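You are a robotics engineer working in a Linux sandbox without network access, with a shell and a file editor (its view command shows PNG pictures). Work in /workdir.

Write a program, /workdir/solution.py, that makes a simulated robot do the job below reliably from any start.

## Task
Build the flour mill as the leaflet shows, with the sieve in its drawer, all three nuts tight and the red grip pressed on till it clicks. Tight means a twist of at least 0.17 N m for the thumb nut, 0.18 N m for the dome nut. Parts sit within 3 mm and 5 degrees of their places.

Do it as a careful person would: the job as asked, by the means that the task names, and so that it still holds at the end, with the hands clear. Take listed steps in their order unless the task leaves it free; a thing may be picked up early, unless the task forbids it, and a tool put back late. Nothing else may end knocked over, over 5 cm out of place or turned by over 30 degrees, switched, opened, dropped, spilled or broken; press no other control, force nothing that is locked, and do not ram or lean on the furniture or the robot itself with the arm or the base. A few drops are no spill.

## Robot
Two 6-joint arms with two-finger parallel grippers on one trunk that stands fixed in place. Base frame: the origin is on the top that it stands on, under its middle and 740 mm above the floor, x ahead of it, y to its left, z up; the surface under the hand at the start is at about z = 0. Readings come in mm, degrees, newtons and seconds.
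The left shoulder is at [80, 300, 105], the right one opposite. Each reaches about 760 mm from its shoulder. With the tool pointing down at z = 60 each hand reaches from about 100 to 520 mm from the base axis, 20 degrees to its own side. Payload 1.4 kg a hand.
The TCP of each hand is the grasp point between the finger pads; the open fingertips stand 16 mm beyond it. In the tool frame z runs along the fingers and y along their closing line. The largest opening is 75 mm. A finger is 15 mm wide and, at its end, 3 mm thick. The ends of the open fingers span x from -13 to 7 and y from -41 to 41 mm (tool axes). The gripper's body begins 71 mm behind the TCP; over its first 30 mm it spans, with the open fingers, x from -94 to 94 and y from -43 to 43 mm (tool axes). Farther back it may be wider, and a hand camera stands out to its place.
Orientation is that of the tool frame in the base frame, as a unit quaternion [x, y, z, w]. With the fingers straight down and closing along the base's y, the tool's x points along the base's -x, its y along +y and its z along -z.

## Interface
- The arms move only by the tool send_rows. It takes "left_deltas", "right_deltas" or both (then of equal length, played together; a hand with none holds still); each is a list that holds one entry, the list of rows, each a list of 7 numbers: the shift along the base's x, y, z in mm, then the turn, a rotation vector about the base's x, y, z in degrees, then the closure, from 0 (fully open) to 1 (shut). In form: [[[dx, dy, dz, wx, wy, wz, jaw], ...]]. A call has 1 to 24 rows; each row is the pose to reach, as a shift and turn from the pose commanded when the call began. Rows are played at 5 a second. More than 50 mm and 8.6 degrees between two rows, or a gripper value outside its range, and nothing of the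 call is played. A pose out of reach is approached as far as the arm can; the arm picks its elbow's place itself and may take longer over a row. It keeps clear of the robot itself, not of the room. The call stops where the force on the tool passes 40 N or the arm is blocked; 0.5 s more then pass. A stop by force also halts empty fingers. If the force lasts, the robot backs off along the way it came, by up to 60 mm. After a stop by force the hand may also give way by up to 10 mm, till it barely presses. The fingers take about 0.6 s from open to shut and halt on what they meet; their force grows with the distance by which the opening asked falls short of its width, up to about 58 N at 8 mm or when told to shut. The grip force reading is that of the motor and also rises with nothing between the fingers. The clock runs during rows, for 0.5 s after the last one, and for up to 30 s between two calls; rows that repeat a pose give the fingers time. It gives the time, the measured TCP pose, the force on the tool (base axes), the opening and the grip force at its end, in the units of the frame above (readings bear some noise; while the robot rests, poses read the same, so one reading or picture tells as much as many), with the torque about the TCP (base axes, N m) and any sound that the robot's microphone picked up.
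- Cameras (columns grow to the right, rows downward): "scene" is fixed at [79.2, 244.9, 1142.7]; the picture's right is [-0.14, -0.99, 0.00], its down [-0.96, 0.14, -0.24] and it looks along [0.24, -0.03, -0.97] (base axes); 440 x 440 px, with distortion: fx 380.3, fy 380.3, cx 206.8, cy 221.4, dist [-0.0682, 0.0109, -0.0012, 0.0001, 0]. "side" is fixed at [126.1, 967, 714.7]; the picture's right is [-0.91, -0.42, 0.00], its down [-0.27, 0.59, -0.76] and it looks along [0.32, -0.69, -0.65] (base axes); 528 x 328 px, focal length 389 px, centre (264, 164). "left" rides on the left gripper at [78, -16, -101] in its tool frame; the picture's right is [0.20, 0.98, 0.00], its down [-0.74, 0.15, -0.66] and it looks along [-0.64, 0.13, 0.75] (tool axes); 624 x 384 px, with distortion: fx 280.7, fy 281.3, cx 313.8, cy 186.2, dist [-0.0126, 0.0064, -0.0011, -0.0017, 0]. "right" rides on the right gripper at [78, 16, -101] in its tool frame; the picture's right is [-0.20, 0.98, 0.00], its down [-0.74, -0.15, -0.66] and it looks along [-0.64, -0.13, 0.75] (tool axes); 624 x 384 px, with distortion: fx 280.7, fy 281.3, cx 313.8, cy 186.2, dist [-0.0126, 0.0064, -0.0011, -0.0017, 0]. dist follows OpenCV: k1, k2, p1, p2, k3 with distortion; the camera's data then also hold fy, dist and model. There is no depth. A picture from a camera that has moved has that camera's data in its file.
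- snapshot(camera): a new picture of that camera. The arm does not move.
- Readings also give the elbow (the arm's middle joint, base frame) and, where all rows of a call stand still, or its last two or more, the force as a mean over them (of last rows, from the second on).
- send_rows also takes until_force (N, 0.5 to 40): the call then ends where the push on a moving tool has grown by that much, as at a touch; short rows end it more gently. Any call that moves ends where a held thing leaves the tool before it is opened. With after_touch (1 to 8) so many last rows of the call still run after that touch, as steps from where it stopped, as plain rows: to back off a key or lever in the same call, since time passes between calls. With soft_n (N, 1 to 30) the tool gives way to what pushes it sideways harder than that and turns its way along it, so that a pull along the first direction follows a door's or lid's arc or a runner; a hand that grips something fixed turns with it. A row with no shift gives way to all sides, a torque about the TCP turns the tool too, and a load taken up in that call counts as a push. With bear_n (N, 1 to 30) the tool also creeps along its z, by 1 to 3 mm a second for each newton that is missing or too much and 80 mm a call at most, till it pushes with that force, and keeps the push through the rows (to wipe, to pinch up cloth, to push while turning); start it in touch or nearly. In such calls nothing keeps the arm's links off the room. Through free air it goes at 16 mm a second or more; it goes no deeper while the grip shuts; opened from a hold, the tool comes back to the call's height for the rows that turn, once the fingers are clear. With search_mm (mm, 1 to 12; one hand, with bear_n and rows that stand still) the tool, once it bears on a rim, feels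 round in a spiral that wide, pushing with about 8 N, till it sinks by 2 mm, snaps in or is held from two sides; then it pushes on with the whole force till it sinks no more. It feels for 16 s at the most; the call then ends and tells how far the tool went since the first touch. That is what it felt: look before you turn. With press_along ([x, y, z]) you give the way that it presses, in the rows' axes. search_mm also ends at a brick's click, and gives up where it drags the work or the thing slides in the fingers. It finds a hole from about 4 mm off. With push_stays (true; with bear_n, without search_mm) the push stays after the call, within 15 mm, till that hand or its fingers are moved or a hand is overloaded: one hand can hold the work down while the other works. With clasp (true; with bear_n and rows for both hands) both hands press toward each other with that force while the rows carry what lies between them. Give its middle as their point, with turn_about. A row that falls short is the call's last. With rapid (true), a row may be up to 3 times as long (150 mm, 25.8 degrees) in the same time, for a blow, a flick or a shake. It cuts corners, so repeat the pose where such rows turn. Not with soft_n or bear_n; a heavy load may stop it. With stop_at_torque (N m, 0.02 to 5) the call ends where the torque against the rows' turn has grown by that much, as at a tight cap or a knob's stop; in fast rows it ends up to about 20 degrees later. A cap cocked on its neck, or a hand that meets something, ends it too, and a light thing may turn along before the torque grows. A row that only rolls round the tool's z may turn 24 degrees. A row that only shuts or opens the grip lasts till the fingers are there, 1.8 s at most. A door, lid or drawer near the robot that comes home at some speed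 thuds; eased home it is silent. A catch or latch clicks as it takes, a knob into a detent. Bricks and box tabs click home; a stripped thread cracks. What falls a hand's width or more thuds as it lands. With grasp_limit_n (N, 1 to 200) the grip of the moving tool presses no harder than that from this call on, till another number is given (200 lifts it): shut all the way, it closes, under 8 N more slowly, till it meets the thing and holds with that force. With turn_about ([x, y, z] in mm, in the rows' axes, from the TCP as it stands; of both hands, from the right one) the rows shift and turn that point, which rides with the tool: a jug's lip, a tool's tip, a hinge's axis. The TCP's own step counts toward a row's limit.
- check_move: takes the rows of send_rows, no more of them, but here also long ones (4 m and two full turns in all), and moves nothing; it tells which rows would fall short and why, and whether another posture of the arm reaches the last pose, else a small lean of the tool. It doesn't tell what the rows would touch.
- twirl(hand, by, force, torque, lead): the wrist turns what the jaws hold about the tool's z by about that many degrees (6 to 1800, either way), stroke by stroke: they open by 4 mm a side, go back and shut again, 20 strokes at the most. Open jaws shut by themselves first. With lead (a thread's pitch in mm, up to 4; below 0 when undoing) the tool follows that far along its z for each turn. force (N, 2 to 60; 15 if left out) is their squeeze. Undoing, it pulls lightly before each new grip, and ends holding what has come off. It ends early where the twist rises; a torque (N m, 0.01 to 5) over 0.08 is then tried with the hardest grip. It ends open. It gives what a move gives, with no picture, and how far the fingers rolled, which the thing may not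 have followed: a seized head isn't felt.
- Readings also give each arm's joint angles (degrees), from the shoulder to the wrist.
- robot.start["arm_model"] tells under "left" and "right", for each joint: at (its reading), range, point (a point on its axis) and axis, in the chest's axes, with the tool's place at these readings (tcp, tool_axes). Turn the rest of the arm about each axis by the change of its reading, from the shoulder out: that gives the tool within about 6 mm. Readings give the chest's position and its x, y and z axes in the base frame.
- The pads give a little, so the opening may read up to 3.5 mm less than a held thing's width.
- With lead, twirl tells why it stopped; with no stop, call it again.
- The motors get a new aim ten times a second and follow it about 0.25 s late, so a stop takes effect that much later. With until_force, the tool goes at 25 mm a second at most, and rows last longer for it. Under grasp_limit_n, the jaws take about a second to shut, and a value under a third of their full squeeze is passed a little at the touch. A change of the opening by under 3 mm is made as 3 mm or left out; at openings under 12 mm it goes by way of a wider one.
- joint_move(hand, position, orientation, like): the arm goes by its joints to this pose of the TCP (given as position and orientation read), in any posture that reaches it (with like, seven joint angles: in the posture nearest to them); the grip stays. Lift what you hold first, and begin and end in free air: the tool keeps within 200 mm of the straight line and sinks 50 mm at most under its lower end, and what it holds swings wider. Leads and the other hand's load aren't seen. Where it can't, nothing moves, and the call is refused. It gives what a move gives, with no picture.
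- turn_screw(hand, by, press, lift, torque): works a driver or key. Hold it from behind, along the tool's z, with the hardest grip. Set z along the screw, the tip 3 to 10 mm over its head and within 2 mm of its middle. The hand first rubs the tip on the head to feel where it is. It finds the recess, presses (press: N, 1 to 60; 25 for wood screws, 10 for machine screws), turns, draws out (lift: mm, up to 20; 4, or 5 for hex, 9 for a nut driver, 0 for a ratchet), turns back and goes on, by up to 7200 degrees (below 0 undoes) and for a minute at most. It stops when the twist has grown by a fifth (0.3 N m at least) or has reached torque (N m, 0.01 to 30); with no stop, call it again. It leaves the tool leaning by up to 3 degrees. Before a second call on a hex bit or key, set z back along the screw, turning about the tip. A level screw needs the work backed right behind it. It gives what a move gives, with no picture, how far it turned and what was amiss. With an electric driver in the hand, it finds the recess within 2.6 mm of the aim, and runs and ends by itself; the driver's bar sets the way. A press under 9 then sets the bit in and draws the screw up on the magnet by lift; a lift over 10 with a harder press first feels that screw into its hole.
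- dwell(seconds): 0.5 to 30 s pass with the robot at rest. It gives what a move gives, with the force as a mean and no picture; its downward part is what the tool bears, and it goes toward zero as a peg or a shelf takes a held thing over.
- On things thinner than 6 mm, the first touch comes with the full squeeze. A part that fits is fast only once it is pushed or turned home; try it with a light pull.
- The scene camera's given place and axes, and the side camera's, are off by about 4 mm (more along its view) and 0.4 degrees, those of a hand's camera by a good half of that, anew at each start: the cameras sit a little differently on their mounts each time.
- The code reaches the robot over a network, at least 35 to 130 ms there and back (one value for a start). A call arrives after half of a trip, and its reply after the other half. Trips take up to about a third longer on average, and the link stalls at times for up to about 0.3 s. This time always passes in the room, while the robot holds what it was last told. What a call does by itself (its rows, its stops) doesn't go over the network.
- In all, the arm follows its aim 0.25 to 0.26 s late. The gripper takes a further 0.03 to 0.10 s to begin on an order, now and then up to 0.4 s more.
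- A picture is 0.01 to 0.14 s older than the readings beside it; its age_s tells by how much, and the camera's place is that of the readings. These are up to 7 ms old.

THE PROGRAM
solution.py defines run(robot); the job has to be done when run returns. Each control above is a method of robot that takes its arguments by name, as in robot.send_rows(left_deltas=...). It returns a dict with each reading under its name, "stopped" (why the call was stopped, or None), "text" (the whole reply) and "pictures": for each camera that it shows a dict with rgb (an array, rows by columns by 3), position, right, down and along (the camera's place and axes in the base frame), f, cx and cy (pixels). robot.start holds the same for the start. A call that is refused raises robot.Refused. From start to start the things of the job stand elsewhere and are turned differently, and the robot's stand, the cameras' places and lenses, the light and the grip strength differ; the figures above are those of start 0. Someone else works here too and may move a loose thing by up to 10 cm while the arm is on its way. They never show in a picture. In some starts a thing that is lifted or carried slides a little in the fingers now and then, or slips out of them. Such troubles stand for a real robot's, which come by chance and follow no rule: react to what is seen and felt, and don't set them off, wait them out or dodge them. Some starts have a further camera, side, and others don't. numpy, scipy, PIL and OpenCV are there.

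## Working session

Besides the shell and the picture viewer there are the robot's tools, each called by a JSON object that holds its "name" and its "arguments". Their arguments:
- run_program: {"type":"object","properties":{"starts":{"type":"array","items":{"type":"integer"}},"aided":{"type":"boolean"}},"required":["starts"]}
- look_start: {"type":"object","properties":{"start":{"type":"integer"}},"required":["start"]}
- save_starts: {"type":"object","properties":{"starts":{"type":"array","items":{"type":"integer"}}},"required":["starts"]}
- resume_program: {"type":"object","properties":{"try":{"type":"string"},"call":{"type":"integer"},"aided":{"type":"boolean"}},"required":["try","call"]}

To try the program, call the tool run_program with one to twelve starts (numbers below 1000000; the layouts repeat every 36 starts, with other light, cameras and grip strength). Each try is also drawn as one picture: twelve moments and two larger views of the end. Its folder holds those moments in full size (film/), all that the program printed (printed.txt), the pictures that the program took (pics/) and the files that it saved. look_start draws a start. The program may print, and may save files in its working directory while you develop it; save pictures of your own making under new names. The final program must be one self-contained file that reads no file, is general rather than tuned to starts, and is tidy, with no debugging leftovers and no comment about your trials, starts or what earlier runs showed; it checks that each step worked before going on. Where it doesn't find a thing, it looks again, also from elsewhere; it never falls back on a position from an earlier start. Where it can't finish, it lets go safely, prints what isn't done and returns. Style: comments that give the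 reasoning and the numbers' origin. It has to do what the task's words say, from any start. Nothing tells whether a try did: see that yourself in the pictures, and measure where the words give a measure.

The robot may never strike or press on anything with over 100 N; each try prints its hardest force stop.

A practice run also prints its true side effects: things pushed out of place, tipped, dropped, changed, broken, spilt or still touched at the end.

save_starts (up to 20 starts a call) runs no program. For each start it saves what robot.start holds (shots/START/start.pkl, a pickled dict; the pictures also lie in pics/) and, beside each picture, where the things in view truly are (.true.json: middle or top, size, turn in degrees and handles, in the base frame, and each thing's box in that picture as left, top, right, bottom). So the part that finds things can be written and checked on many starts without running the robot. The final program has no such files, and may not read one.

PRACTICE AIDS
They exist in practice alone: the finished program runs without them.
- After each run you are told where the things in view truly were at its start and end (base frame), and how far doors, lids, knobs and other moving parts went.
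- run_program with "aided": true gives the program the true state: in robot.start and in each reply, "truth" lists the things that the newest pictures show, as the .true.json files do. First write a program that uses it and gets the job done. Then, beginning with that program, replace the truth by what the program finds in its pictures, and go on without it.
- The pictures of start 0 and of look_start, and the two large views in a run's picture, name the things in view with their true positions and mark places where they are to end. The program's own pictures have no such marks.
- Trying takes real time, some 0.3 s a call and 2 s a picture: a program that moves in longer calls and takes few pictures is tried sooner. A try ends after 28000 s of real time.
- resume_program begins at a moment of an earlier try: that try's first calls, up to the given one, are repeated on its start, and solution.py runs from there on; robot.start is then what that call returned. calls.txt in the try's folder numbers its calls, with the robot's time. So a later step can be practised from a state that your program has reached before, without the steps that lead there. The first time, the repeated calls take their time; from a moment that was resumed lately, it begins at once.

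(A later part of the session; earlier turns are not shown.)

```bash
cd /workdir; ls; ls src dev runs | head -100; wc -l src/*.py dev/*.py
```

```text
dev
pics
runs
shots
solution.py
src
start0
tmp
dev:
__pycache__
ba0.py
ba1.py
brief.sh
build.py
col0.py
err.py
err2.py
err3.py
fing.py
h.py
k.py
kin0.py
last.sh
mill.py
mo.py
p10_old.py
shape.py
t1.py
t2.py
x1.py

runs:
002_start1
004_start9
005_start9
006_start9
007_start9
008_start3
008_start9
009_start9
010_start0
011_start0
012_start0
013_start0
014_start0
015_start0
016_start0
017_start0
018_start0
019_start0
020_start0

src:
p00_head.py
p10_geom.py
p20_models.py
p30_frames.py
p40_vision.py
p50_arm.py
p55_clear.py
p60_world.py
p70_handle.py
p80_fit.py
    13 src/p00_head.py
   248 src/p10_geom.py
   112 src/p20_models.py
   173 src/p30_frames.py
   241 src/p40_vision.py
   145 src/p50_arm.py
   140 src/p55_clear.py
   130 src/p60_world.py
   168 src/p70_handle.py
   127 src/p80_fit.py
    46 dev/ba0.py
    56 dev/ba1.py
     5 dev/build.py
    29 dev/col0.py
     9 dev/err.py
    25 dev/err2.py
    24 dev/err3.py
    51 dev/fing.py
    88 dev/h.py
    86 dev/k.py
    18 dev/kin0.py
  1515 dev/mill.py
    12 dev/mo.py
   280 dev/p10_old.py
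    53 dev/shape.py
    15 dev/t1.py
    31 dev/t2.py
    21 dev/x1.py
  3861 total
```

```bash
cd /workdir; cat src/p00_head.py src/p10_geom.py src/p20_models.py
```

```text
"""Builds the flour mill of the leaflet."""

import collections
import functools
import itertools
import math

import cv2
import numpy as np
from scipy.linalg import block_diag
from scipy.spatial import ConvexHull
from scipy.spatial.distance import cdist
from scipy.spatial.transform import Rotation
# ----------------------------------------------------------------------------
# Frames. A pose is a 4 x 4 matrix; lengths are in mm, angles in degrees.
# ----------------------------------------------------------------------------

UP = np.array([0.0, 0.0, 1.0])
norm = np.linalg.norm


def unit(v):
    return v / np.maximum(norm(v, axis=-1, keepdims=True), 1e-12)


def wrap(angle, period=360.0):
    return (angle + period / 2) % period - period / 2


def bearing(v):
    return math.degrees(math.atan2(v[1], v[0]))


def heading(angle):
    return np.array([math.cos(math.radians(angle)), math.sin(math.radians(angle)), 0.0])


def rx(angle):
    c, s = math.cos(math.radians(angle)), math.sin(math.radians(angle))
    return np.array([[1, 0, 0], [0, c, -s], [0, s, c]])


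def ry(angle):
    c, s = math.cos(math.radians(angle)), math.sin(math.radians(angle))
    return np.array([[c, 0, s], [0, 1, 0], [-s, 0, c]])


def rz(angle):
    c, s = math.cos(math.radians(angle)), math.sin(math.radians(angle))
    return np.array([[c, -s, 0], [s, c, 0], [0, 0, 1]])


def turn_matrix(vector):
    return cv2.Rodrigues(np.radians(np.asarray(vector, float)))[0]


def turn_vector(matrix):
    return Rotation.from_matrix(matrix).as_rotvec(degrees=True)


def pose(place=(0, 0, 0), axes=None):
    T = np.eye(4)
    T[:3, 3] = place
    if axes is not None:
        T[:3, :3] = axes
    return T


def upright(x, y, z=0.0, yaw=0.0):
    return pose((x, y, z), rz(yaw))


def inverse(T):
    return pose(-T[:3, :3].T @ T[:3, 3], T[:3, :3].T)


def carry(T, points):
    return np.asarray(points, float) @ T[:3, :3].T + T[:3, 3]


def shifted(T, shift):
    return pose(T[:3, 3] + shift, T[:3, :3])


def turned(T, vector, about):
    """The pose turned about a point, both given in the outer frame."""
    Q = turn_matrix(vector)
    return pose(about + Q @ (T[:3, 3] - about), Q @ T[:3, :3])


def nudged(T, six):
    """The pose shifted and turned along its own axes."""
    return T @ pose(six[:3], turn_matrix(six[3:6]))


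def difference(T, T0):
    """The inverse of nudged: the six numbers that take T0 to T."""
    D = inverse(T0) @ T
    return np.r_[D[:3, 3], turn_vector(D[:3, :3])]


def adjoint(T):
    """Takes a small nudge of the pose T to the same motion as seen at the outer frame's origin."""
    A = np.kron(np.eye(2), T[:3, :3])
    A[:3, 3:] = np.cross(T[:3, 3], T[:3, :3].T).T * math.radians(1)
    return A


def yaw_of(T):
    return bearing(T[:3, 0])


def lean_of(T):
    return math.degrees(math.acos(min(1.0, T[2, 2])))


# ----------------------------------------------------------------------------
# Solids. Each can list points on its edges and say where rays meet it.
# ----------------------------------------------------------------------------


class Hull:
    """A convex solid round the given corners."""

    def __init__(self, corners, colour, drawn=True):
        self.corners = np.array(corners, float)
        self.colour, self.drawn = colour, drawn
        planes = ConvexHull(self.corners).equations
        self.planes = planes[np.unique(planes.round(4), axis=0, return_index=True)[1]]
        on = np.abs(self.corners @ self.planes[:, :3].T + self.planes[:, 3]) < 0.01
        pairs = itertools.combinations(range(len(self.corners)), 2)
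        self.lines = [(i, j) for i, j in pairs if (on[i] & on[j]).sum() > 1]
        self.middle = (self.corners.min(0) + self.corners.max(0)) / 2
        self.reach = norm(self.corners - self.middle, axis=1).max()

    def edges(self, eye, gap):
        points, tangents = [], []
        for i, j in self.lines:
            line = self.corners[j] - self.corners[i]
            n = max(1, round(norm(line) / gap))
            points.append(self.corners[i] + np.outer((np.arange(n) + 0.5) / n, line))
            tangents.append(np.tile(unit(line), (n, 1)))
        return np.vstack(points), np.vstack(tangents)

    def hit(self, eye, rays):
        slope = rays @ self.planes[:, :3].T
        slope[np.abs(slope) < 1e-9] = 1e-9
        t = -(self.planes[:, :3] @ eye + self.planes[:, 3]) / slope
        enter = np.where(slope < 0, t, -np.inf).max(1)
        leave = np.where(slope > 0, t, np.inf).min(1)
        return np.where((enter < leave) & (enter > 0), enter, np.inf)

    def distance(self, points):
        """Signed distance; beyond a corner it errs to the safe side."""
        return (points @ self.planes[:, :3].T + self.planes[:, 3]).max(1)


def box(x0, x1, y0, y1, z0, z1, colour, drawn=True):
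    return Hull(list(itertools.product((x0, x1), (y0, y1), (z0, z1))), colour, drawn)


class Round:
    """A turned solid: a line of (radius, height) points spun about an upright axis."""

    def __init__(self, profile, colour, at=(0, 0), rims=None, drawn=True):
        self.profile = np.array(profile, float)
        self.colour, self.drawn = colour, drawn
        self.at = np.array([*at, 0.0])
        self.rims = [i for i, (r, _) in enumerate(profile) if r > 0] if rims is None else rims
        r, z = self.profile.T
        self.middle = self.at + UP * (z.min() + z.max()) / 2
        self.reach = math.hypot(r.max(), np.ptp(z) / 2)

    def edges(self, eye, gap):
        eye = eye - self.at
        points, tangents = [], []
        for r, z in self.profile[self.rims]:
            n = max(12, round(2 * math.pi * r / gap))
            a = np.arange(n) * 2 * math.pi / n
            points.append(np.c_[r * np.cos(a), r * np.sin(a), np.full(n, z)])
            tangents.append(np.c_[-np.sin(a), np.cos(a), np.zeros(n)])
        for (r0, z0), (r1, z1) in zip(self.profile, self.profile[1:]):
            if z1 - z0 < 1.0:  # only rising pieces are outer walls with an outline
                continue
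            cosine = (r0 + (r1 - r0) * (eye[2] - z0) / (z1 - z0)) / max(math.hypot(*eye[:2]), 1e-6)
            if abs(cosine) >= 1:
                continue
            n = max(2, round((z1 - z0) / gap))
            for side in (-1, 1):
                out = heading(bearing(eye) + side * math.degrees(math.acos(cosine)))
                line = out * (r1 - r0) + UP * (z1 - z0)
                points.append(out * r0 + UP * z0 + np.outer((np.arange(n) + 0.5) / n, line))
                tangents.append(np.tile(unit(line), (n, 1)))
        if not points:
            return np.zeros((0, 3)), np.zeros((0, 3))
        return np.vstack(points) + self.at, np.vstack(tangents)

    def hit(self, eye, rays):
        e = eye - self.at
        first = np.full(len(rays), np.inf)
        dx, dy, dz = rays.T
        with np.errstate(all="ignore"):
            for (r0, z0), (r1, z1) in zip(self.profile, self.profile[1:]):
                if z0 == z1:
                    t = (z0 - e[2]) / dz
                    r = np.hypot(e[0] + t * dx, e[1] + t * dy)
                    first = np.where((t > 0) & (t < first) & ((r - r0) * (r - r1) <= 0), t, first)
                    continue
                k = (r1 - r0) / (z1 - z0)
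                r = r0 + k * (e[2] - z0)
                a = dx * dx + dy * dy - (k * dz) ** 2
                b = e[0] * dx + e[1] * dy - r * k * dz
                root = np.sqrt(b * b - a * (e[0] ** 2 + e[1] ** 2 - r * r))
                for t in ((-b - root) / a, (-b + root) / a):
                    z = e[2] + t * dz
                    first = np.where((t > 0) & (t < first) & ((z - z0) * (z - z1) <= 0), t, first)
        return first

    def distance(self, points):
        r, z = np.hypot(*(points - self.at)[:, :2].T), points[:, 2]
        a, b = self.profile, np.roll(self.profile, -1, axis=0)
        p = np.c_[r, z][:, None]
        t = np.clip(((p - a) * (b - a)).sum(2) / np.maximum(((b - a) ** 2).sum(1), 1e-9), 0, 1)
        gap = norm(p - a - t[..., None] * (b - a), axis=2).min(1)
        with np.errstate(all="ignore"):
            cross = a[:, 0] + (z[:, None] - a[:, 1]) * (b[:, 0] - a[:, 0]) / (b[:, 1] - a[:, 1])
        spans = (a[:, 1] > z[:, None]) != (b[:, 1] > z[:, None])
        return np.where((spans & (cross > r[:, None])).sum(1) % 2, -gap, gap)


class Wire:
    """Edges to look for that belong to no solid of their own."""

    drawn, reach, middle = True, 0.0, np.zeros(3)

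    def __init__(self, corners, lines):
        self.corners, self.lines = np.array(corners, float), lines

    edges = Hull.edges


def tube(outer, inner, z0, z1, colour, at=(0, 0), drawn=True):
    profile = [(inner, z0), (outer, z0), (outer, z1), (inner, z1), (inner, z0)]
    return Round(profile, colour, at, [1, 2, 3, 4] if inner else [1, 2], drawn)


def cast(bodies, eye, rays):
    """For rays from the eye: how far the first solid is, its body's number and its colour."""
    depth = np.full(len(rays), np.inf)
    owner = np.full(len(rays), -1)
    colour = np.full(len(rays), "", object)
    for number, (solids, T) in enumerate(bodies):
        e, d = (eye - T[:3, 3]) @ T[:3, :3], rays @ T[:3, :3]
        for solid in solids:
            to = solid.middle - e
            near = np.flatnonzero(to @ to - (d @ to) ** 2 < solid.reach ** 2)
            if len(near):
                t = solid.hit(e, d[near])
                near, t = near[t < depth[near]], t[t < depth[near]]
                depth[near], owner[near], colour[near] = t, number, solid.colour
    return depth, owner, colour
# ----------------------------------------------------------------------------
# The kit and the hand. All sizes were measured by fitting these solids to
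# close pictures of the parts. A part's origin is the middle of its foot.
# ----------------------------------------------------------------------------

ROD_X, ROD_TOP = 56.0, 170.0  # the case's two rods stand on its x axis; the drawer opens to -y
FLOOR, DECK, BEARING_TOP = 10.5, 74.0, 81.8  # heights of the case's floor, top plate and bearing
SHAFT_LENGTH, COLLAR = 135.0, 18.0  # the shaft's collar begins this far above its foot
CRANK_PIN_X, CRANK_PIN_TOP = 85.0, 24.0  # from the crank's hub
RACK_PITCH, RACK_FLOOR = 56.0, 5.0  # the rack holds pillar, pillar, shaft in a row along its y


def pin(radius, z0, z1, x=0.0):
    return Round([(0, z0), (radius, z0), (radius, z1 - 1), (radius - 1, z1), (0, z1)], "steel", (x, 0), [3])


def circle(radius, z, x=0.0):
    return Round([(radius, z), (radius + 0.01, z)], "", (x, 0), [0])


def tray(x, y, wall, z0, z1, colour):
    return [box(-x, wall - x, -y, y, z0, z1, colour, False), box(x - wall, x, -y, y, z0, z1, colour, False),
            box(-x, x, -y, wall - y, z0, z1, colour, False), box(-x, x, y - wall, y, z0, z1, colour, False)]


def rectangle(x0, x1, y0, y1, z, trim=0.0):
    """The four sides of a level rectangle, each shortened at both ends."""
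    corners = [(x0 + trim, y0, z), (x1 - trim, y0, z), (x0 + trim, y1, z), (x1 - trim, y1, z),
               (x0, y0 + trim, z), (x0, y1 - trim, z), (x1, y0 + trim, z), (x1, y1 - trim, z)]
    return Wire(corners, [(0, 1), (2, 3), (4, 5), (6, 7)])


SHAPES = {
    "case": [
        box(-75, 75, -75, 75, 0, FLOOR, "black"), box(-68, 68, -68, 68, 62, DECK, "brown"),
        box(-62, -51.5, -62, 62, FLOOR, 62, "brown"), box(51.5, 62, -62, 62, FLOOR, 62, "brown"),
        box(-52, 52, 52, 62, FLOOR, 62, "brown", False), tube(34.7, 30.2, DECK, 81.3, "green"),
        Round([(10, DECK), (10, BEARING_TOP), (5.2, BEARING_TOP), (5.2, DECK)], "brass", rims=[1, 2]),
        pin(3, DECK, ROD_TOP, ROD_X), pin(3, DECK, ROD_TOP, -ROD_X)],
    # The drawer's origin is the point that ends over the middle of the case.
    "drawer": [
        box(-60, 60, -72, -62, 0, 47.7, "brown"), box(-50, -44.7, -62, 50, 0, 46, "wood", False),
        box(44.7, 50, -62, 50, 0, 46, "wood", False), box(-50, 50, 45, 50, 0, 46, "wood", False),
        box(-50, 50, -62, 50, 0, 4, "wood", False), box(-8, 8, -90, -83, 16, 32, "brass", False),
        Wire([(-50, -62, 46), (-50, 50, 46), (50, 50, 46), (50, -62, 46), (-50, -62, 0), (-50, 50, 0),
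              (50, 50, 0), (50, -62, 0), (-44.7, -62, 46), (-44.7, 45, 46), (44.7, 45, 46), (44.7, -62, 46)],
             [(0, 1), (1, 2), (2, 3), (4, 5), (5, 6), (6, 7), (1, 5), (2, 6), (8, 9), (9, 10), (10, 11)])],
    "sieve": [
        *tray(43.5, 52.5, 2, 0, 18.5, "steel"), box(-42, 42, -51, 51, 0, 2, "mesh", False),
        rectangle(-42.6, 42.6, -51.8, 51.8, 18.7, 4), rectangle(-43.5, 43.5, -52.5, 52.5, 0, 4),
        rectangle(-41.3, 41.3, -50.3, 50.3, 2.2, 4)],
    "rack": [box(-26, 26, -82, 82, 0, 21, "wood")],
    "shaft": [Round([(0, 0), (5, 0), (5, COLLAR), (9, COLLAR), (9, 22), (5.9, 22), (5.9, 103), (4, 103),
                     (4, 134), (3, SHAFT_LENGTH), (0, SHAFT_LENGTH)], "steel", rims=[4, 6, 9])],
    "cone": [Round([(6, 0), (17.9, 0), (17.9, 10.5), (10.9, 26), (6, 26), (6, 0)], "cream", rims=[1, 3, 4])],
    "ring": [Round([(20.3, 0), (29.8, 0), (29.8, 28), (23.9, 28), (20.3, 0)], "grey", rims=[0, 1, 2, 3])],
    "hopper": [Round([(30.3, 0), (33, 0), (33, 11.5), (43.8, 34), (43.8, 46), (40.5, 46), (40.5, 35), (23, 9),
                      (23, 6), (30.3, 6), (30.3, 0)], "green", rims=[1, 4, 5])],
    "pillar": [tube(8.7, 3.2, 0, 72, "black")],
    "bridge": [box(-68, 68, -15, 15, 0, 10, "green"), circle(8.5, 10.01), circle(3.4, 10.01, ROD_X),
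               circle(3.4, 10.01, -ROD_X)],
    "thumb nut": [tube(12.1, 3.2, 0, 12, "brass")],
    "bush": [Round([(5.9, 0), (8.3, 0), (8.3, 9), (14, 9), (14, 18), (5.9, 18), (5.9, 0)], "white",
                   rims=[1, 3, 4, 5])],
    "spacer": [tube(12.9, 4.1, 0, 9, "copper")],
    "crank": [tube(12, 4.0, 0, 10, "black"), box(10, 96, -7.2, 7.2, 0, 8, "black"),
              pin(4, 8, CRANK_PIN_TOP, CRANK_PIN_X)],
    "dome nut": [Round([(0, 0), (12.8, 0), (12.8, 14.5), (11.6, 15), (9, 19.3), (5, 22), (0, 23)], "mirror",
                       rims=[1, 2])],
    "grip": [Round([(0, 0), (11.3, 0), (10.6, 9), (15.8, 24.5), (15.8, 30), (10, 37), (0, 37)], "red",
                   rims=[1, 5])],
}
ROUND = {kind for kind, solids in SHAPES.items() if len(solids) == 1 and isinstance(solids[0], Round)}

FINGER_TIP, FINGER_FRONT = 15.0, 6.3  # z of the tip and x of the edge that faces the camera (tool frame)
FULL_OPENING = 75.0


def finger_corners(side, opening):
    """A finger is a thin blade near its tip and a wedge from there up to its rail."""
    blade = [(6.3, 0, 15), (-7, 0, 14), (6.3, 2.8, 15), (-7, 2.8, 14), (6.3, 0, -12), (-28, 0, -12),
             (6.3, 7.5, -12), (-28, 7.5, -12)]
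    wedge = blade[4:] + [(6.3, 0, -62), (6.3, 25, -52), (6.3, 25, -62), (-60, 0, -50), (-94, 0, -62),
                         (-94, 14, -62)]
    return [(np.array(c) + (0, opening / 2, 0)) * (1, side, 1) for c in (blade, wedge)]


@functools.lru_cache(maxsize=None)
def hand_solids(opening):
    """The hand as its own camera sees it. The fingers' sharp edges tell how that camera is mounted."""
    outline = np.array([(6.2, -0.3, 14.7), (6.3, 1.9, -30), (-6.8, -0.15, 13.2), (-43.5, 1.3, -30),
                        (6.2, 2.75, 14.7), (6.3, 7.45, -11.9), (6.3, 20.85, -44)]) + (0, opening / 2, 0)
    solids = [box(-94, 10, -45, 45, -100, -62, "hand", False)]
    for side in (-1, 1):
        solids += [Hull(c, "hand", False) for c in finger_corners(side, opening)]
        solids.append(Wire(outline * (1, side, 1), [(0, 1), (2, 3), (0, 2), (0, 4), (4, 5), (5, 6)]))
    return solids


def skin(solids, gap):
    """Points on the solids' edges and rims, about `gap` apart, for clearance checks."""
    points = []
    for solid in solids:
        if isinstance(solid, Hull):
            points += [solid.corners, solid.edges(None, gap)[0]]
        elif isinstance(solid, Round):
            for (r0, z0), (r1, z1) in zip(solid.profile, solid.profile[1:]):
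                for t in np.arange(0, 1, gap / max(gap, abs(z1 - z0))):
                    r = r0 + t * (r1 - r0)
                    a = np.linspace(0, 2 * math.pi, int(2 * math.pi * r / gap) + 4, endpoint=False)
                    points.append(solid.at + np.c_[r * np.cos(a), r * np.sin(a), 0 * a + z0 + t * (z1 - z0)])
    return np.vstack(points)
```

```bash
cd /workdir; cat src/p30_frames.py src/p40_vision.py
```

```text
# ----------------------------------------------------------------------------
# What is where. The arms' readings are off by degrees, so the arms' errors,
# the cameras' mounts and the things' poses are all estimated together, as a
# tree of frames with one covariance (an extended Kalman filter).
# ----------------------------------------------------------------------------


class Belief:
    def __init__(self):
        self.cov = np.zeros((0, 0))
        self.frames = []

    def add(self, frame, spread):
        n = len(self.cov)
        self.cov = block_diag(self.cov, np.diag(np.square(spread, dtype=float)))
        self.frames.append(frame)
        return slice(n, len(self.cov))

    def link(self, frame, other):
        """How all the errors move `frame` against `other`, in the frame's own axes."""
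        return adjoint(inverse(frame.pose)) @ (frame.motion() - other.motion())

    def learn(self, link, weight, pull):
        """Take in a measurement of link @ errors, given as its information matrix and vector."""
        shared = self.cov @ link.T
        gain = shared @ np.linalg.inv(np.eye(len(link)) + weight @ link @ shared)
        self.cov -= gain @ weight @ shared.T
        self.cov = (self.cov + self.cov.T) / 2
        step = gain @ pull
        for frame in self.frames:
            frame.correct(step[frame.rows])


class Frame:
    """A pose that is fixed to its parent frame (None: the table) and known only roughly."""

    def __init__(self, belief, parent, local, spread):
        self.belief, self.parent, self.local = belief, parent, local
        self.rows = belief.add(self, spread)

    @property
    def pose(self):
        return self.parent.pose @ self.local if self.parent else self.local

    @property
    def place(self):
        return self.pose[:3, 3]

    def rides_on(self, frame):
        return self.parent is not None and (self.parent is frame or self.parent.rides_on(frame))

    def motion(self):
        """How all the errors move this frame (6 rows, as from `adjoint`)."""
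        motion = self.parent.motion() if self.parent else np.zeros((6, len(self.belief.cov)))
        motion[:, self.rows] = self.own_motion()
        return motion

    def own_motion(self):
        return adjoint(self.pose)

    def correct(self, step):
        if step.any():
            self.local = nudged(self.local, step)

    def loosen(self, spread):
        self.belief.cov[self.rows, self.rows] += np.diag(np.square(spread, dtype=float))

    def put(self, parent, local, spread):
        """Forget what was known and start again from this pose."""
        self.parent, self.local = parent, local
        self.belief.cov[self.rows, :] = self.belief.cov[:, self.rows] = 0
        self.loosen(spread)

    def hand_to(self, parent):
        """From now on ride with another frame; what is known about the pose is kept."""
        T, cov = self.pose, self.belief.cov
        link = adjoint(inverse(T)) @ (self.motion() - (parent.motion() if parent else 0))
        shared = link @ cov
        cov[self.rows, :], cov[:, self.rows] = shared, shared.T
        cov[self.rows, self.rows] = shared @ link.T
        self.parent, self.local = parent, inverse(parent.pose) @ T if parent else T


class Thing(Frame):
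    def __init__(self, belief, kind):
        super().__init__(belief, None, np.eye(4), np.zeros(6))
        self.kind, self.solids = kind, SHAPES.get(kind, [])
        self.known = False


# The arm's geometry, reduced from robot.start["arm_model"]: a yaw joint, three pitch joints, a wrist
# yaw and a roll. Joint angles here are zero with the upper arm upright.
ARM_BASE = {"left": np.array([60.0, 300.0, 105.0]), "right": np.array([60.0, -300.0, 105.0])}
SHOULDER, UPPER_ARM = np.array([20.0, 0.0, 0.0]), 264.0
FOREARM, WRIST, TCP = np.array([245.0, 0.0, 60.0]), 74.0, np.array([44.0, 0.0, 166.3])
JOINT_LOW = np.array([-148.0, -88, 2, -88, -88, -118])
JOINT_HIGH = np.array([148.0, 118, 175, 88, 88, 118])
FINGERS_DOWN = np.diag([-1.0, 1.0, -1.0])


def linkage(q):
    """The tool's pose, a point on each joint's axis and those axes, all from the arm's base."""
    turret = rz(q[0])
    shoulder = turret @ SHOULDER
    elbow = shoulder + turret @ ry(q[1])[:, 2] * UPPER_ARM
    pitch = elbow + turret @ ry(q[1] + q[2] - 90) @ FOREARM
    link = turret @ ry(q[1] + q[2] + q[3] - 180)
    wrist = pitch - link[:, 2] * WRIST
    rolled = link @ rx(q[4])
    axes = rolled @ rz(q[5]) @ FINGERS_DOWN
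    points = np.array([np.zeros(3), shoulder, elbow, pitch, wrist, wrist])
    across = turret[:, 1]
    return pose(wrist + axes @ TCP, axes), points, np.array([UP, across, across, across, link[:, 0], rolled[:, 2]])


def solve_joints(T):
    """The joint angles for a tool pose given from the arm's base, or None if it is too far."""
    wrist = T[:3, 3] - T[:3, :3] @ TCP
    turret = rz(bearing(wrist))
    M = turret.T @ T[:3, :3] @ FINGERS_DOWN
    slope = math.degrees(math.atan2(M[0, 2], M[2, 2]))
    x, _, z = turret.T @ wrist + ry(slope)[:, 2] * WRIST - SHOULDER
    fore = math.hypot(FOREARM[0], FOREARM[2])
    cosine = (x * x + z * z - UPPER_ARM ** 2 - fore ** 2) / (2 * UPPER_ARM * fore)
    if abs(cosine) > 1:
        return None
    bend = math.acos(cosine)
    q1 = math.degrees(math.atan2(x, z) - math.atan2(fore * math.sin(bend), UPPER_ARM + fore * cosine))
    q2 = math.degrees(bend + math.atan2(FOREARM[2], FOREARM[0]))
    return np.array([bearing(wrist), q1, q2, wrap(slope + 180 - q1 - q2),
                     -math.degrees(math.asin(min(1.0, max(-1.0, M[1, 2])))), bearing(M[1, 1::-1])])


def joint_room(q):
    return -99.0 if q is None else min((q - JOINT_LOW).min(), (JOINT_HIGH - q).min())


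def gravity_torques(q):
    """N m on each joint from rough link masses; the joints sag in proportion."""
    T, points, axes = linkage(q)
    middles = np.vstack([(points[1:4] + points[2:5]) / 2, points[4], carry(T, (-39, 0, -96))])
    weights = np.array([1.47, 0.98, 0.47, 0.4, 0.75]) * 9.81e-3
    levers = middles[None] - points[:, None]
    beyond = np.arange(5)[None] + 1 >= np.arange(6)[:, None]
    moments = ((levers[..., 0] * axes[:, None, 1] - levers[..., 1] * axes[:, None, 0]) * weights * beyond)
    return moments.sum(1)


class Joints(Frame):
    """The tool as the joints carry it: each joint truly stands off its reading by an offset and a sag."""

    def __init__(self, belief, base):
        # Offsets of some 1.5 degrees, and sags in degrees per N m, as pictures of the kit from many
        # postures give them.
        self.errors = np.r_[np.zeros(6), 0, 0.05, 0.05, 0.4, 0.7, 0]
        self.read, self.torques = np.zeros(6), np.zeros(6)
        super().__init__(belief, base, np.eye(4), [1.8] * 6 + [0, 0.04, 0.05, 0.3, 0.4, 0])

    def truly(self, read):
        return read + self.errors[:6] + self.errors[6:] * gravity_torques(read)

    def set(self, read):
        self.read, self.torques = read, gravity_torques(read)
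        self.local, self.points, self.axes = linkage(self.truly(read))

    def own_motion(self):
        turns = adjoint(self.parent.pose) @ np.c_[np.cross(self.points, self.axes) * math.radians(1), self.axes].T
        return np.c_[turns, turns * self.torques]

    def correct(self, step):
        if step.any():
            self.errors = self.errors + step
            self.set(self.read)
# ----------------------------------------------------------------------------
# Seeing. A thing is measured by fitting the edges of its model to a picture.
# ----------------------------------------------------------------------------

# Each material's tone (see Picture) less that of the table, and its spread, from pictures of the kit.
TONES = {
    "black": ((-1.05, -0.18, -0.33), (0.35, 0.11, 0.12)),
    "brass": ((-0.25, 0.28, 0.72), (0.42, 0.15, 0.24)),
    "brown": ((-0.48, 0.38, 0.12), (0.35, 0.07, 0.10)),
    "copper": ((-0.50, 0.86, 0.39), (0.30, 0.11, 0.14)),
    "cream": ((0.18, -0.17, -0.24), (0.26, 0.055, 0.07)),
    "green": ((-0.68, -0.70, -0.07), (0.33, 0.18, 0.12)),
    "grey": ((-0.60, -0.13, -0.23), (0.28, 0.10, 0.12)),
    "mesh": ((0.04, -0.26, -0.37), (0.22, 0.06, 0.07)),
    "red": ((-0.62, 1.15, -0.17), (0.33, 0.24, 0.15)),
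    "white": ((0.25, -0.24, -0.32), (0.40, 0.07, 0.07)),
    "wood": ((-0.17, 0.16, 0.11), (0.25, 0.05, 0.07)),
}
TONE_MIX = np.array([(0.25, 0.5, 0.25), (2.0, -2.0, 0), (0, 1.5, -1.5)], np.float32).T


def sample(image, pixels):
    """The image's values at a two-dimensional array of pixels."""
    return cv2.remap(image, pixels.astype(np.float32), None, cv2.INTER_LINEAR, borderMode=cv2.BORDER_REPLICATE)


class Picture:
    """One picture with its lens; `reported` is the camera's pose as the robot gives it."""

    def __init__(self, data):
        self.rgb = np.ascontiguousarray(data["rgb"], np.uint8)
        axes = np.c_[data["right"], data["down"], data["along"]]
        self.reported = pose(data["position"], Rotation.from_matrix(axes).as_matrix())
        self.focal = np.array([data["f"], data.get("fy", data["f"])], float)
        self.centre = np.array([data["cx"], data["cy"]], float)
        self.dist = np.array(data.get("dist", np.zeros(5)), float)
        self.size = np.array(self.rgb.shape[1::-1])
        # Log colour turns shading into an offset. Brightness comes first; the two colour
        # differences are stretched because they mark a part's outline better than shadows do.
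        self.light = cv2.GaussianBlur(self.rgb.astype(np.float32), (0, 0), 0.6) + 20
        self.tone = np.log(self.light) @ TONE_MIX
        self.table = np.zeros(3, np.float32)
        self.maps = {}

    def project(self, points):
        """Pixels of points given in the camera's frame."""
        depth = np.maximum(points[..., 2], 1e-3)
        x, y = np.clip(points[..., 0] / depth, -2, 2), np.clip(points[..., 1] / depth, -2, 2)
        k1, k2, p1, p2, k3 = self.dist
        r2 = x * x + y * y
        g = 1 + r2 * (k1 + r2 * (k2 + r2 * k3))
        u = x * g + 2 * p1 * x * y + p2 * (r2 + 2 * x * x)
        v = y * g + p1 * (r2 + 2 * y * y) + 2 * p2 * x * y
        return np.stack([u, v], -1) * self.focal + self.centre

    def rays(self, pixels):
        """Directions, in the camera's frame, in which these pixels look."""
        K = np.array([[self.focal[0], 0, self.centre[0]], [0, self.focal[1], self.centre[1]], [0, 0, 1]])
        flat = cv2.undistortPoints(np.asarray(pixels, float).reshape(-1, 1, 2), K, self.dist)[:, 0]
        return unit(np.c_[flat, np.ones(len(flat))])

    def inside(self, pixels, margin=1):
        return ((pixels >= margin) & (pixels <= self.size - 1 - margin)).all(-1)

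    def grain(self, blur):
        """At each pixel the edge direction's double angle, as a vector of length 0 (flat) to 1 (sharp)."""
        if ("grain", blur) not in self.maps:
            if "tensor" not in self.maps:
                gx, gy = cv2.Sobel(self.tone, -1, 1, 0) / 8, cv2.Sobel(self.tone, -1, 0, 1) / 8
                xx, yy, xy = (gx * gx).sum(2), (gy * gy).sum(2), (gx * gy).sum(2)
                # The table's wood grain has slopes up to about 0.03 a pixel.
                self.maps["tensor"] = np.dstack([xx - yy, 2 * xy]) / (xx + yy + 0.04 ** 2)[..., None]
            # Blurring spreads a thin edge out; the factor restores its height.
            self.maps["grain", blur] = cv2.GaussianBlur(self.maps["tensor"], (0, 0), blur) * math.hypot(1, blur / 1.3)
        return self.maps["grain", blur]

    def likeness(self, colour, blur):
        """At each pixel, from 0 to 1, how much it looks like this material."""
        if (colour, blur) not in self.maps:
            if blur:
                self.maps[colour, blur] = cv2.GaussianBlur(self.likeness(colour, 0), (0, 0), blur)
            else:
                mean, spread = np.array(TONES[colour], np.float32)
                far = np.square((self.tone - self.table - mean) / spread).sum(2)
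                self.maps[colour, 0] = 1 / (1 + np.square(far / 6))
        return self.maps[colour, blur]

    def nearest_edges(self, pixels, normals, reach):
        """How far along each normal the best edge lies, and how clear it is (0 to 1)."""
        steps = np.arange(-reach - 1, reach + 1.01, 0.5)
        line = pixels[:, None] + normals[:, None] * steps[:, None]
        along = (normals @ [[0, 1], [-1, 0]])[:, None]
        # The logarithm would shift a blurred edge toward its dark side, so here it is made linear.
        light = sum(sample(self.light, line + along * k) for k in (-1, 0, 1))
        tone = light / light.mean(1, keepdims=True) @ TONE_MIX
        slope, steps = norm(tone[:, 4:] - tone[:, :-4], axis=2) / 2, steps[2:-2]
        peak = np.zeros(slope.shape, bool)
        peak[:, 1:-1] = (slope[:, 1:-1] >= slope[:, 2:]) & (slope[:, 1:-1] > slope[:, :-2])
        liking = np.minimum(slope, 0.25) * np.exp(-0.5 * (steps / (0.6 * reach)) ** 2)
        i, j = np.arange(len(pixels)), (peak * liking).argmax(1).clip(1, len(steps) - 2)
        a, b, c = slope[i, j - 1], slope[i, j], slope[i, j + 1]
        offset = steps[j] + 0.25 * (a - c) / np.minimum(a - 2 * b + c, -1e-6)
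        return offset * peak[i, j], peak[i, j] * b * b / (b * b + 0.06 ** 2)


class Sight:
    """How solids at a pose should show in a picture: points on their edges, on their faces and
    just outside them, all in the solids' own frame. `others` are (solids, pose) that may hide them."""

    def __init__(self, picture, eye, solids, T, others):
        self.picture, self.view = picture, inverse(eye) @ T
        self.eye = inverse(self.view)[:3, 3]
        self.bodies = [(solids, np.eye(4))] + [(s, inverse(T) @ other) for s, other in others]
        drawn = [s for s in solids if s.drawn]
        self.pixel = norm(self.eye - drawn[0].middle) / picture.focal[0]  # mm a pixel
        edges = [s.edges(self.eye, min(6.0, 2.5 * self.pixel)) for s in drawn]
        points, tangents = (np.vstack(e) for e in zip(*edges))
        keep = (carry(self.view, points)[:, 2] > 20) & picture.inside(self.pixels(points), 3)
        if keep.any():
            keep[keep] = self.unhidden(points[keep])
        self.points, pixels = points[keep], self.pixels(points[keep])
        self.normals = unit(self.pixels(self.points + 0.1 * tangents[keep]) - pixels) @ [[0, 1], [-1, 0]]
        self.faces = None

    def unhidden(self, points):
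        """Points that are in the open, and not so near a hiding thing's rim as to be mixed up with it."""
        rays = points - self.eye
        far = norm(rays, axis=1)
        free = cast(self.bodies, self.eye, unit(rays))[0] > far - 1.0
        for aside in np.vstack([self.view[:2, :3], -self.view[:2, :3]]) * 2.0 * self.pixel:
            free[free] = cast(self.bodies[1:], self.eye, unit(rays[free] + aside))[0] > far[free] - 6.0
        return free

    def pixels(self, points, nudge=None):
        return self.picture.project(carry(self.view if nudge is None else nudged(self.view, nudge), points))

    def slopes(self, points):
        """How the points' pixels move as the solids are nudged: points by 2 by 6."""
        here = self.pixels(points)
        return np.stack([(self.pixels(points, step) - here) * 100 for step in np.eye(6) / 100], -1)

    def paint(self):
        """For each material, points that should show it and points close by that should not."""
        if self.faces is None:
            pixels = self.pixels(self.points)
            step = max(1.0, math.sqrt(np.prod(np.ptp(pixels, axis=0) + 1)) / 18)
            u, v = (np.arange(a - 3 * step, b + 3 * step, step) for a, b in zip(pixels.min(0), pixels.max(0)))
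            grid = np.stack(np.meshgrid(u, v), -1).reshape(-1, 2)
            rays = self.picture.rays(grid) @ self.view[:3, :3]
            depth, owner, colour = cast(self.bodies, self.eye, rays)
            own, seen = owner == 0, self.picture.inside(grid)
            self.faces = []
            for name in sorted(set(colour[own & seen]) & set(TONES)):
                on = own & seen & (colour == name)
                near = cv2.dilate(on.reshape(len(v), -1).astype(np.uint8), np.ones((5, 5))).ravel() > 0
                off = near & seen & (colour != name) & (depth > np.median(depth[on]) - 40)
                points = self.eye + rays * np.where(on, depth, np.median(depth[on]))[:, None]
                self.faces.append((name, points[on], points[off], on.sum() / (own & seen).sum()))
        return self.faces

    def scores(self, place, blur):
        """Edge and colour agreement of many trial poses; place(points) gives their pixels in each."""
        some = slice(None, None, len(self.points) // 120 + 1)
        nx, ny = self.normals[some].T
        grain = sample(self.picture.grain(blur), place(self.points[some]))
        edge = (grain * np.c_[nx * nx - ny * ny, 2 * nx * ny]).sum(2).mean(1)
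        fill = np.zeros(len(edge))
        for name, on, off, share in self.paint():
            likeness = self.picture.likeness(name, blur)
            fill += share * sample(likeness, place(on[::len(on) // 50 + 1])).mean(1)
            if len(off) > 5:
                fill -= share * sample(likeness, place(off[::len(off) // 40 + 1])).mean(1)
        return edge, fill

    def modes(self, cov):
        """The covariance as nudges of one sigma each, sorted by how many pixels they move the outline."""
        values, vectors = np.linalg.eigh(cov)
        root = vectors * np.sqrt(np.maximum(values, 1e-12))
        moves = self.slopes(self.points[::len(self.points) // 30 + 1]).reshape(-1, 6) @ root
        _, sizes, mix = np.linalg.svd(moves / math.sqrt(len(moves) / 2), full_matrices=False)
        return root @ mix.T, sizes

    def search(self, cov, random):
        """The nudge, within some three sigma, that agrees best with the picture: trials are strewn
        widely on a blurred picture, then ever closer round the best ones on sharper ones."""
        modes, sizes = self.modes(cov)
        if sizes[0] < 0.8:
            return np.zeros(6)
        blur = 4.0 if sizes[0] > 16 else 2.0 if sizes[0] > 4 else 1.0
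        count = int(np.clip(12 * np.prod(np.maximum(1, sizes / blur)), 200, 4000))
        trials = random.normal(size=(count, 6)) * 1.4 * (sizes > 0.3)
        trials[0] = 0
        for spread in (2.0 * blur, 1.2 * blur, 0.6 * blur, 0.6, None):
            edge, fill = self.scores(lambda p: self.pixels(p) + np.moveaxis(self.slopes(p) @ modes @ trials.T, 2, 0),
                                     blur)
            best = trials[np.argsort(0.006 * np.square(trials).sum(1) - edge - fill)[:12]]
            if spread is None:
                return modes @ best[0]
            blur = max(1.0, blur / 2)
            width = np.minimum(0.7, spread / np.maximum(sizes, 1e-6)) * (sizes > 0.3)
            trials = np.vstack([best, np.repeat(best, 20, axis=0) + random.normal(size=(240, 6)) * width])


Fit = collections.namedtuple("Fit", "nudge weight pull edge fill count surprise score good")


def fit(picture, eye, solids, T, others, cov, random):
    """Measure solids that should be at pose T, give or take a nudge of covariance cov.
    Returns None if they can't be in view."""
    sight = Sight(picture, eye, solids, T, others)
    if len(sight.points) < 12:
        return None
    nudge = sight.search(cov, random)
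    if nudge.any():
        sight = Sight(picture, eye, solids, nudged(T, nudge), others)
        if len(sight.points) < 12:
            return None
    first = nudge
    slopes = (sight.slopes(sight.points) * sight.normals[..., None]).sum(1)
    for reach in (3.0, 2.5, 2.0, 2.0):
        offset, clear = picture.nearest_edges(sight.pixels(sight.points, nudge - first), sight.normals, reach)
        # Edges are found to 0.4 pixels, but neighbours err together, so each counts as for 0.7.
        weights = clear / (1 + np.square(offset / (0.3 * reach))) / 0.7 ** 2
        weight = slopes.T @ (slopes * weights[:, None])
        pull = slopes.T @ (weights * offset) + weight @ nudge
        nudge = cov @ np.linalg.solve(np.eye(6) + weight @ cov, pull)
    fill = sight.scores(lambda p: sight.pixels(p, nudge - first)[None], 1.0)[1][0]
    share = sum(face[3] for face in sight.paint())
    edge = np.mean(clear * np.exp(-0.5 * np.square(offset / 0.8)))
    # However many edge points there are, the model's own errors leave a quarter of a pixel. And as its
    # size may be 0.3 mm off, the size of its image tells the distance only roughly.
    middle = sight.points.mean(0)
    centre, far = adjoint(pose(middle)), np.r_[middle - sight.eye, 0, 0, 0]
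    far *= 0.3 / norm(sight.points - middle, axis=1).mean()
    floor = centre @ (np.diag(np.square([0.25 * sight.pixel] * 3 + [0.1] * 3)) + np.outer(far, far)) @ centre.T
    damping = np.linalg.inv(np.eye(6) + weight @ floor)
    fill = fill / share if share > 0.3 else None
    surprise = nudge @ np.linalg.solve(cov + 1e-4 * np.eye(6), nudge)
    good = bool(edge > 0.42 and (fill is None or fill > 0.12) and surprise < 36)
    return Fit(nudge, damping @ weight, damping @ pull, edge, fill, len(sight.points), surprise,
               edge + 0.3 * (fill or 0), good)
```

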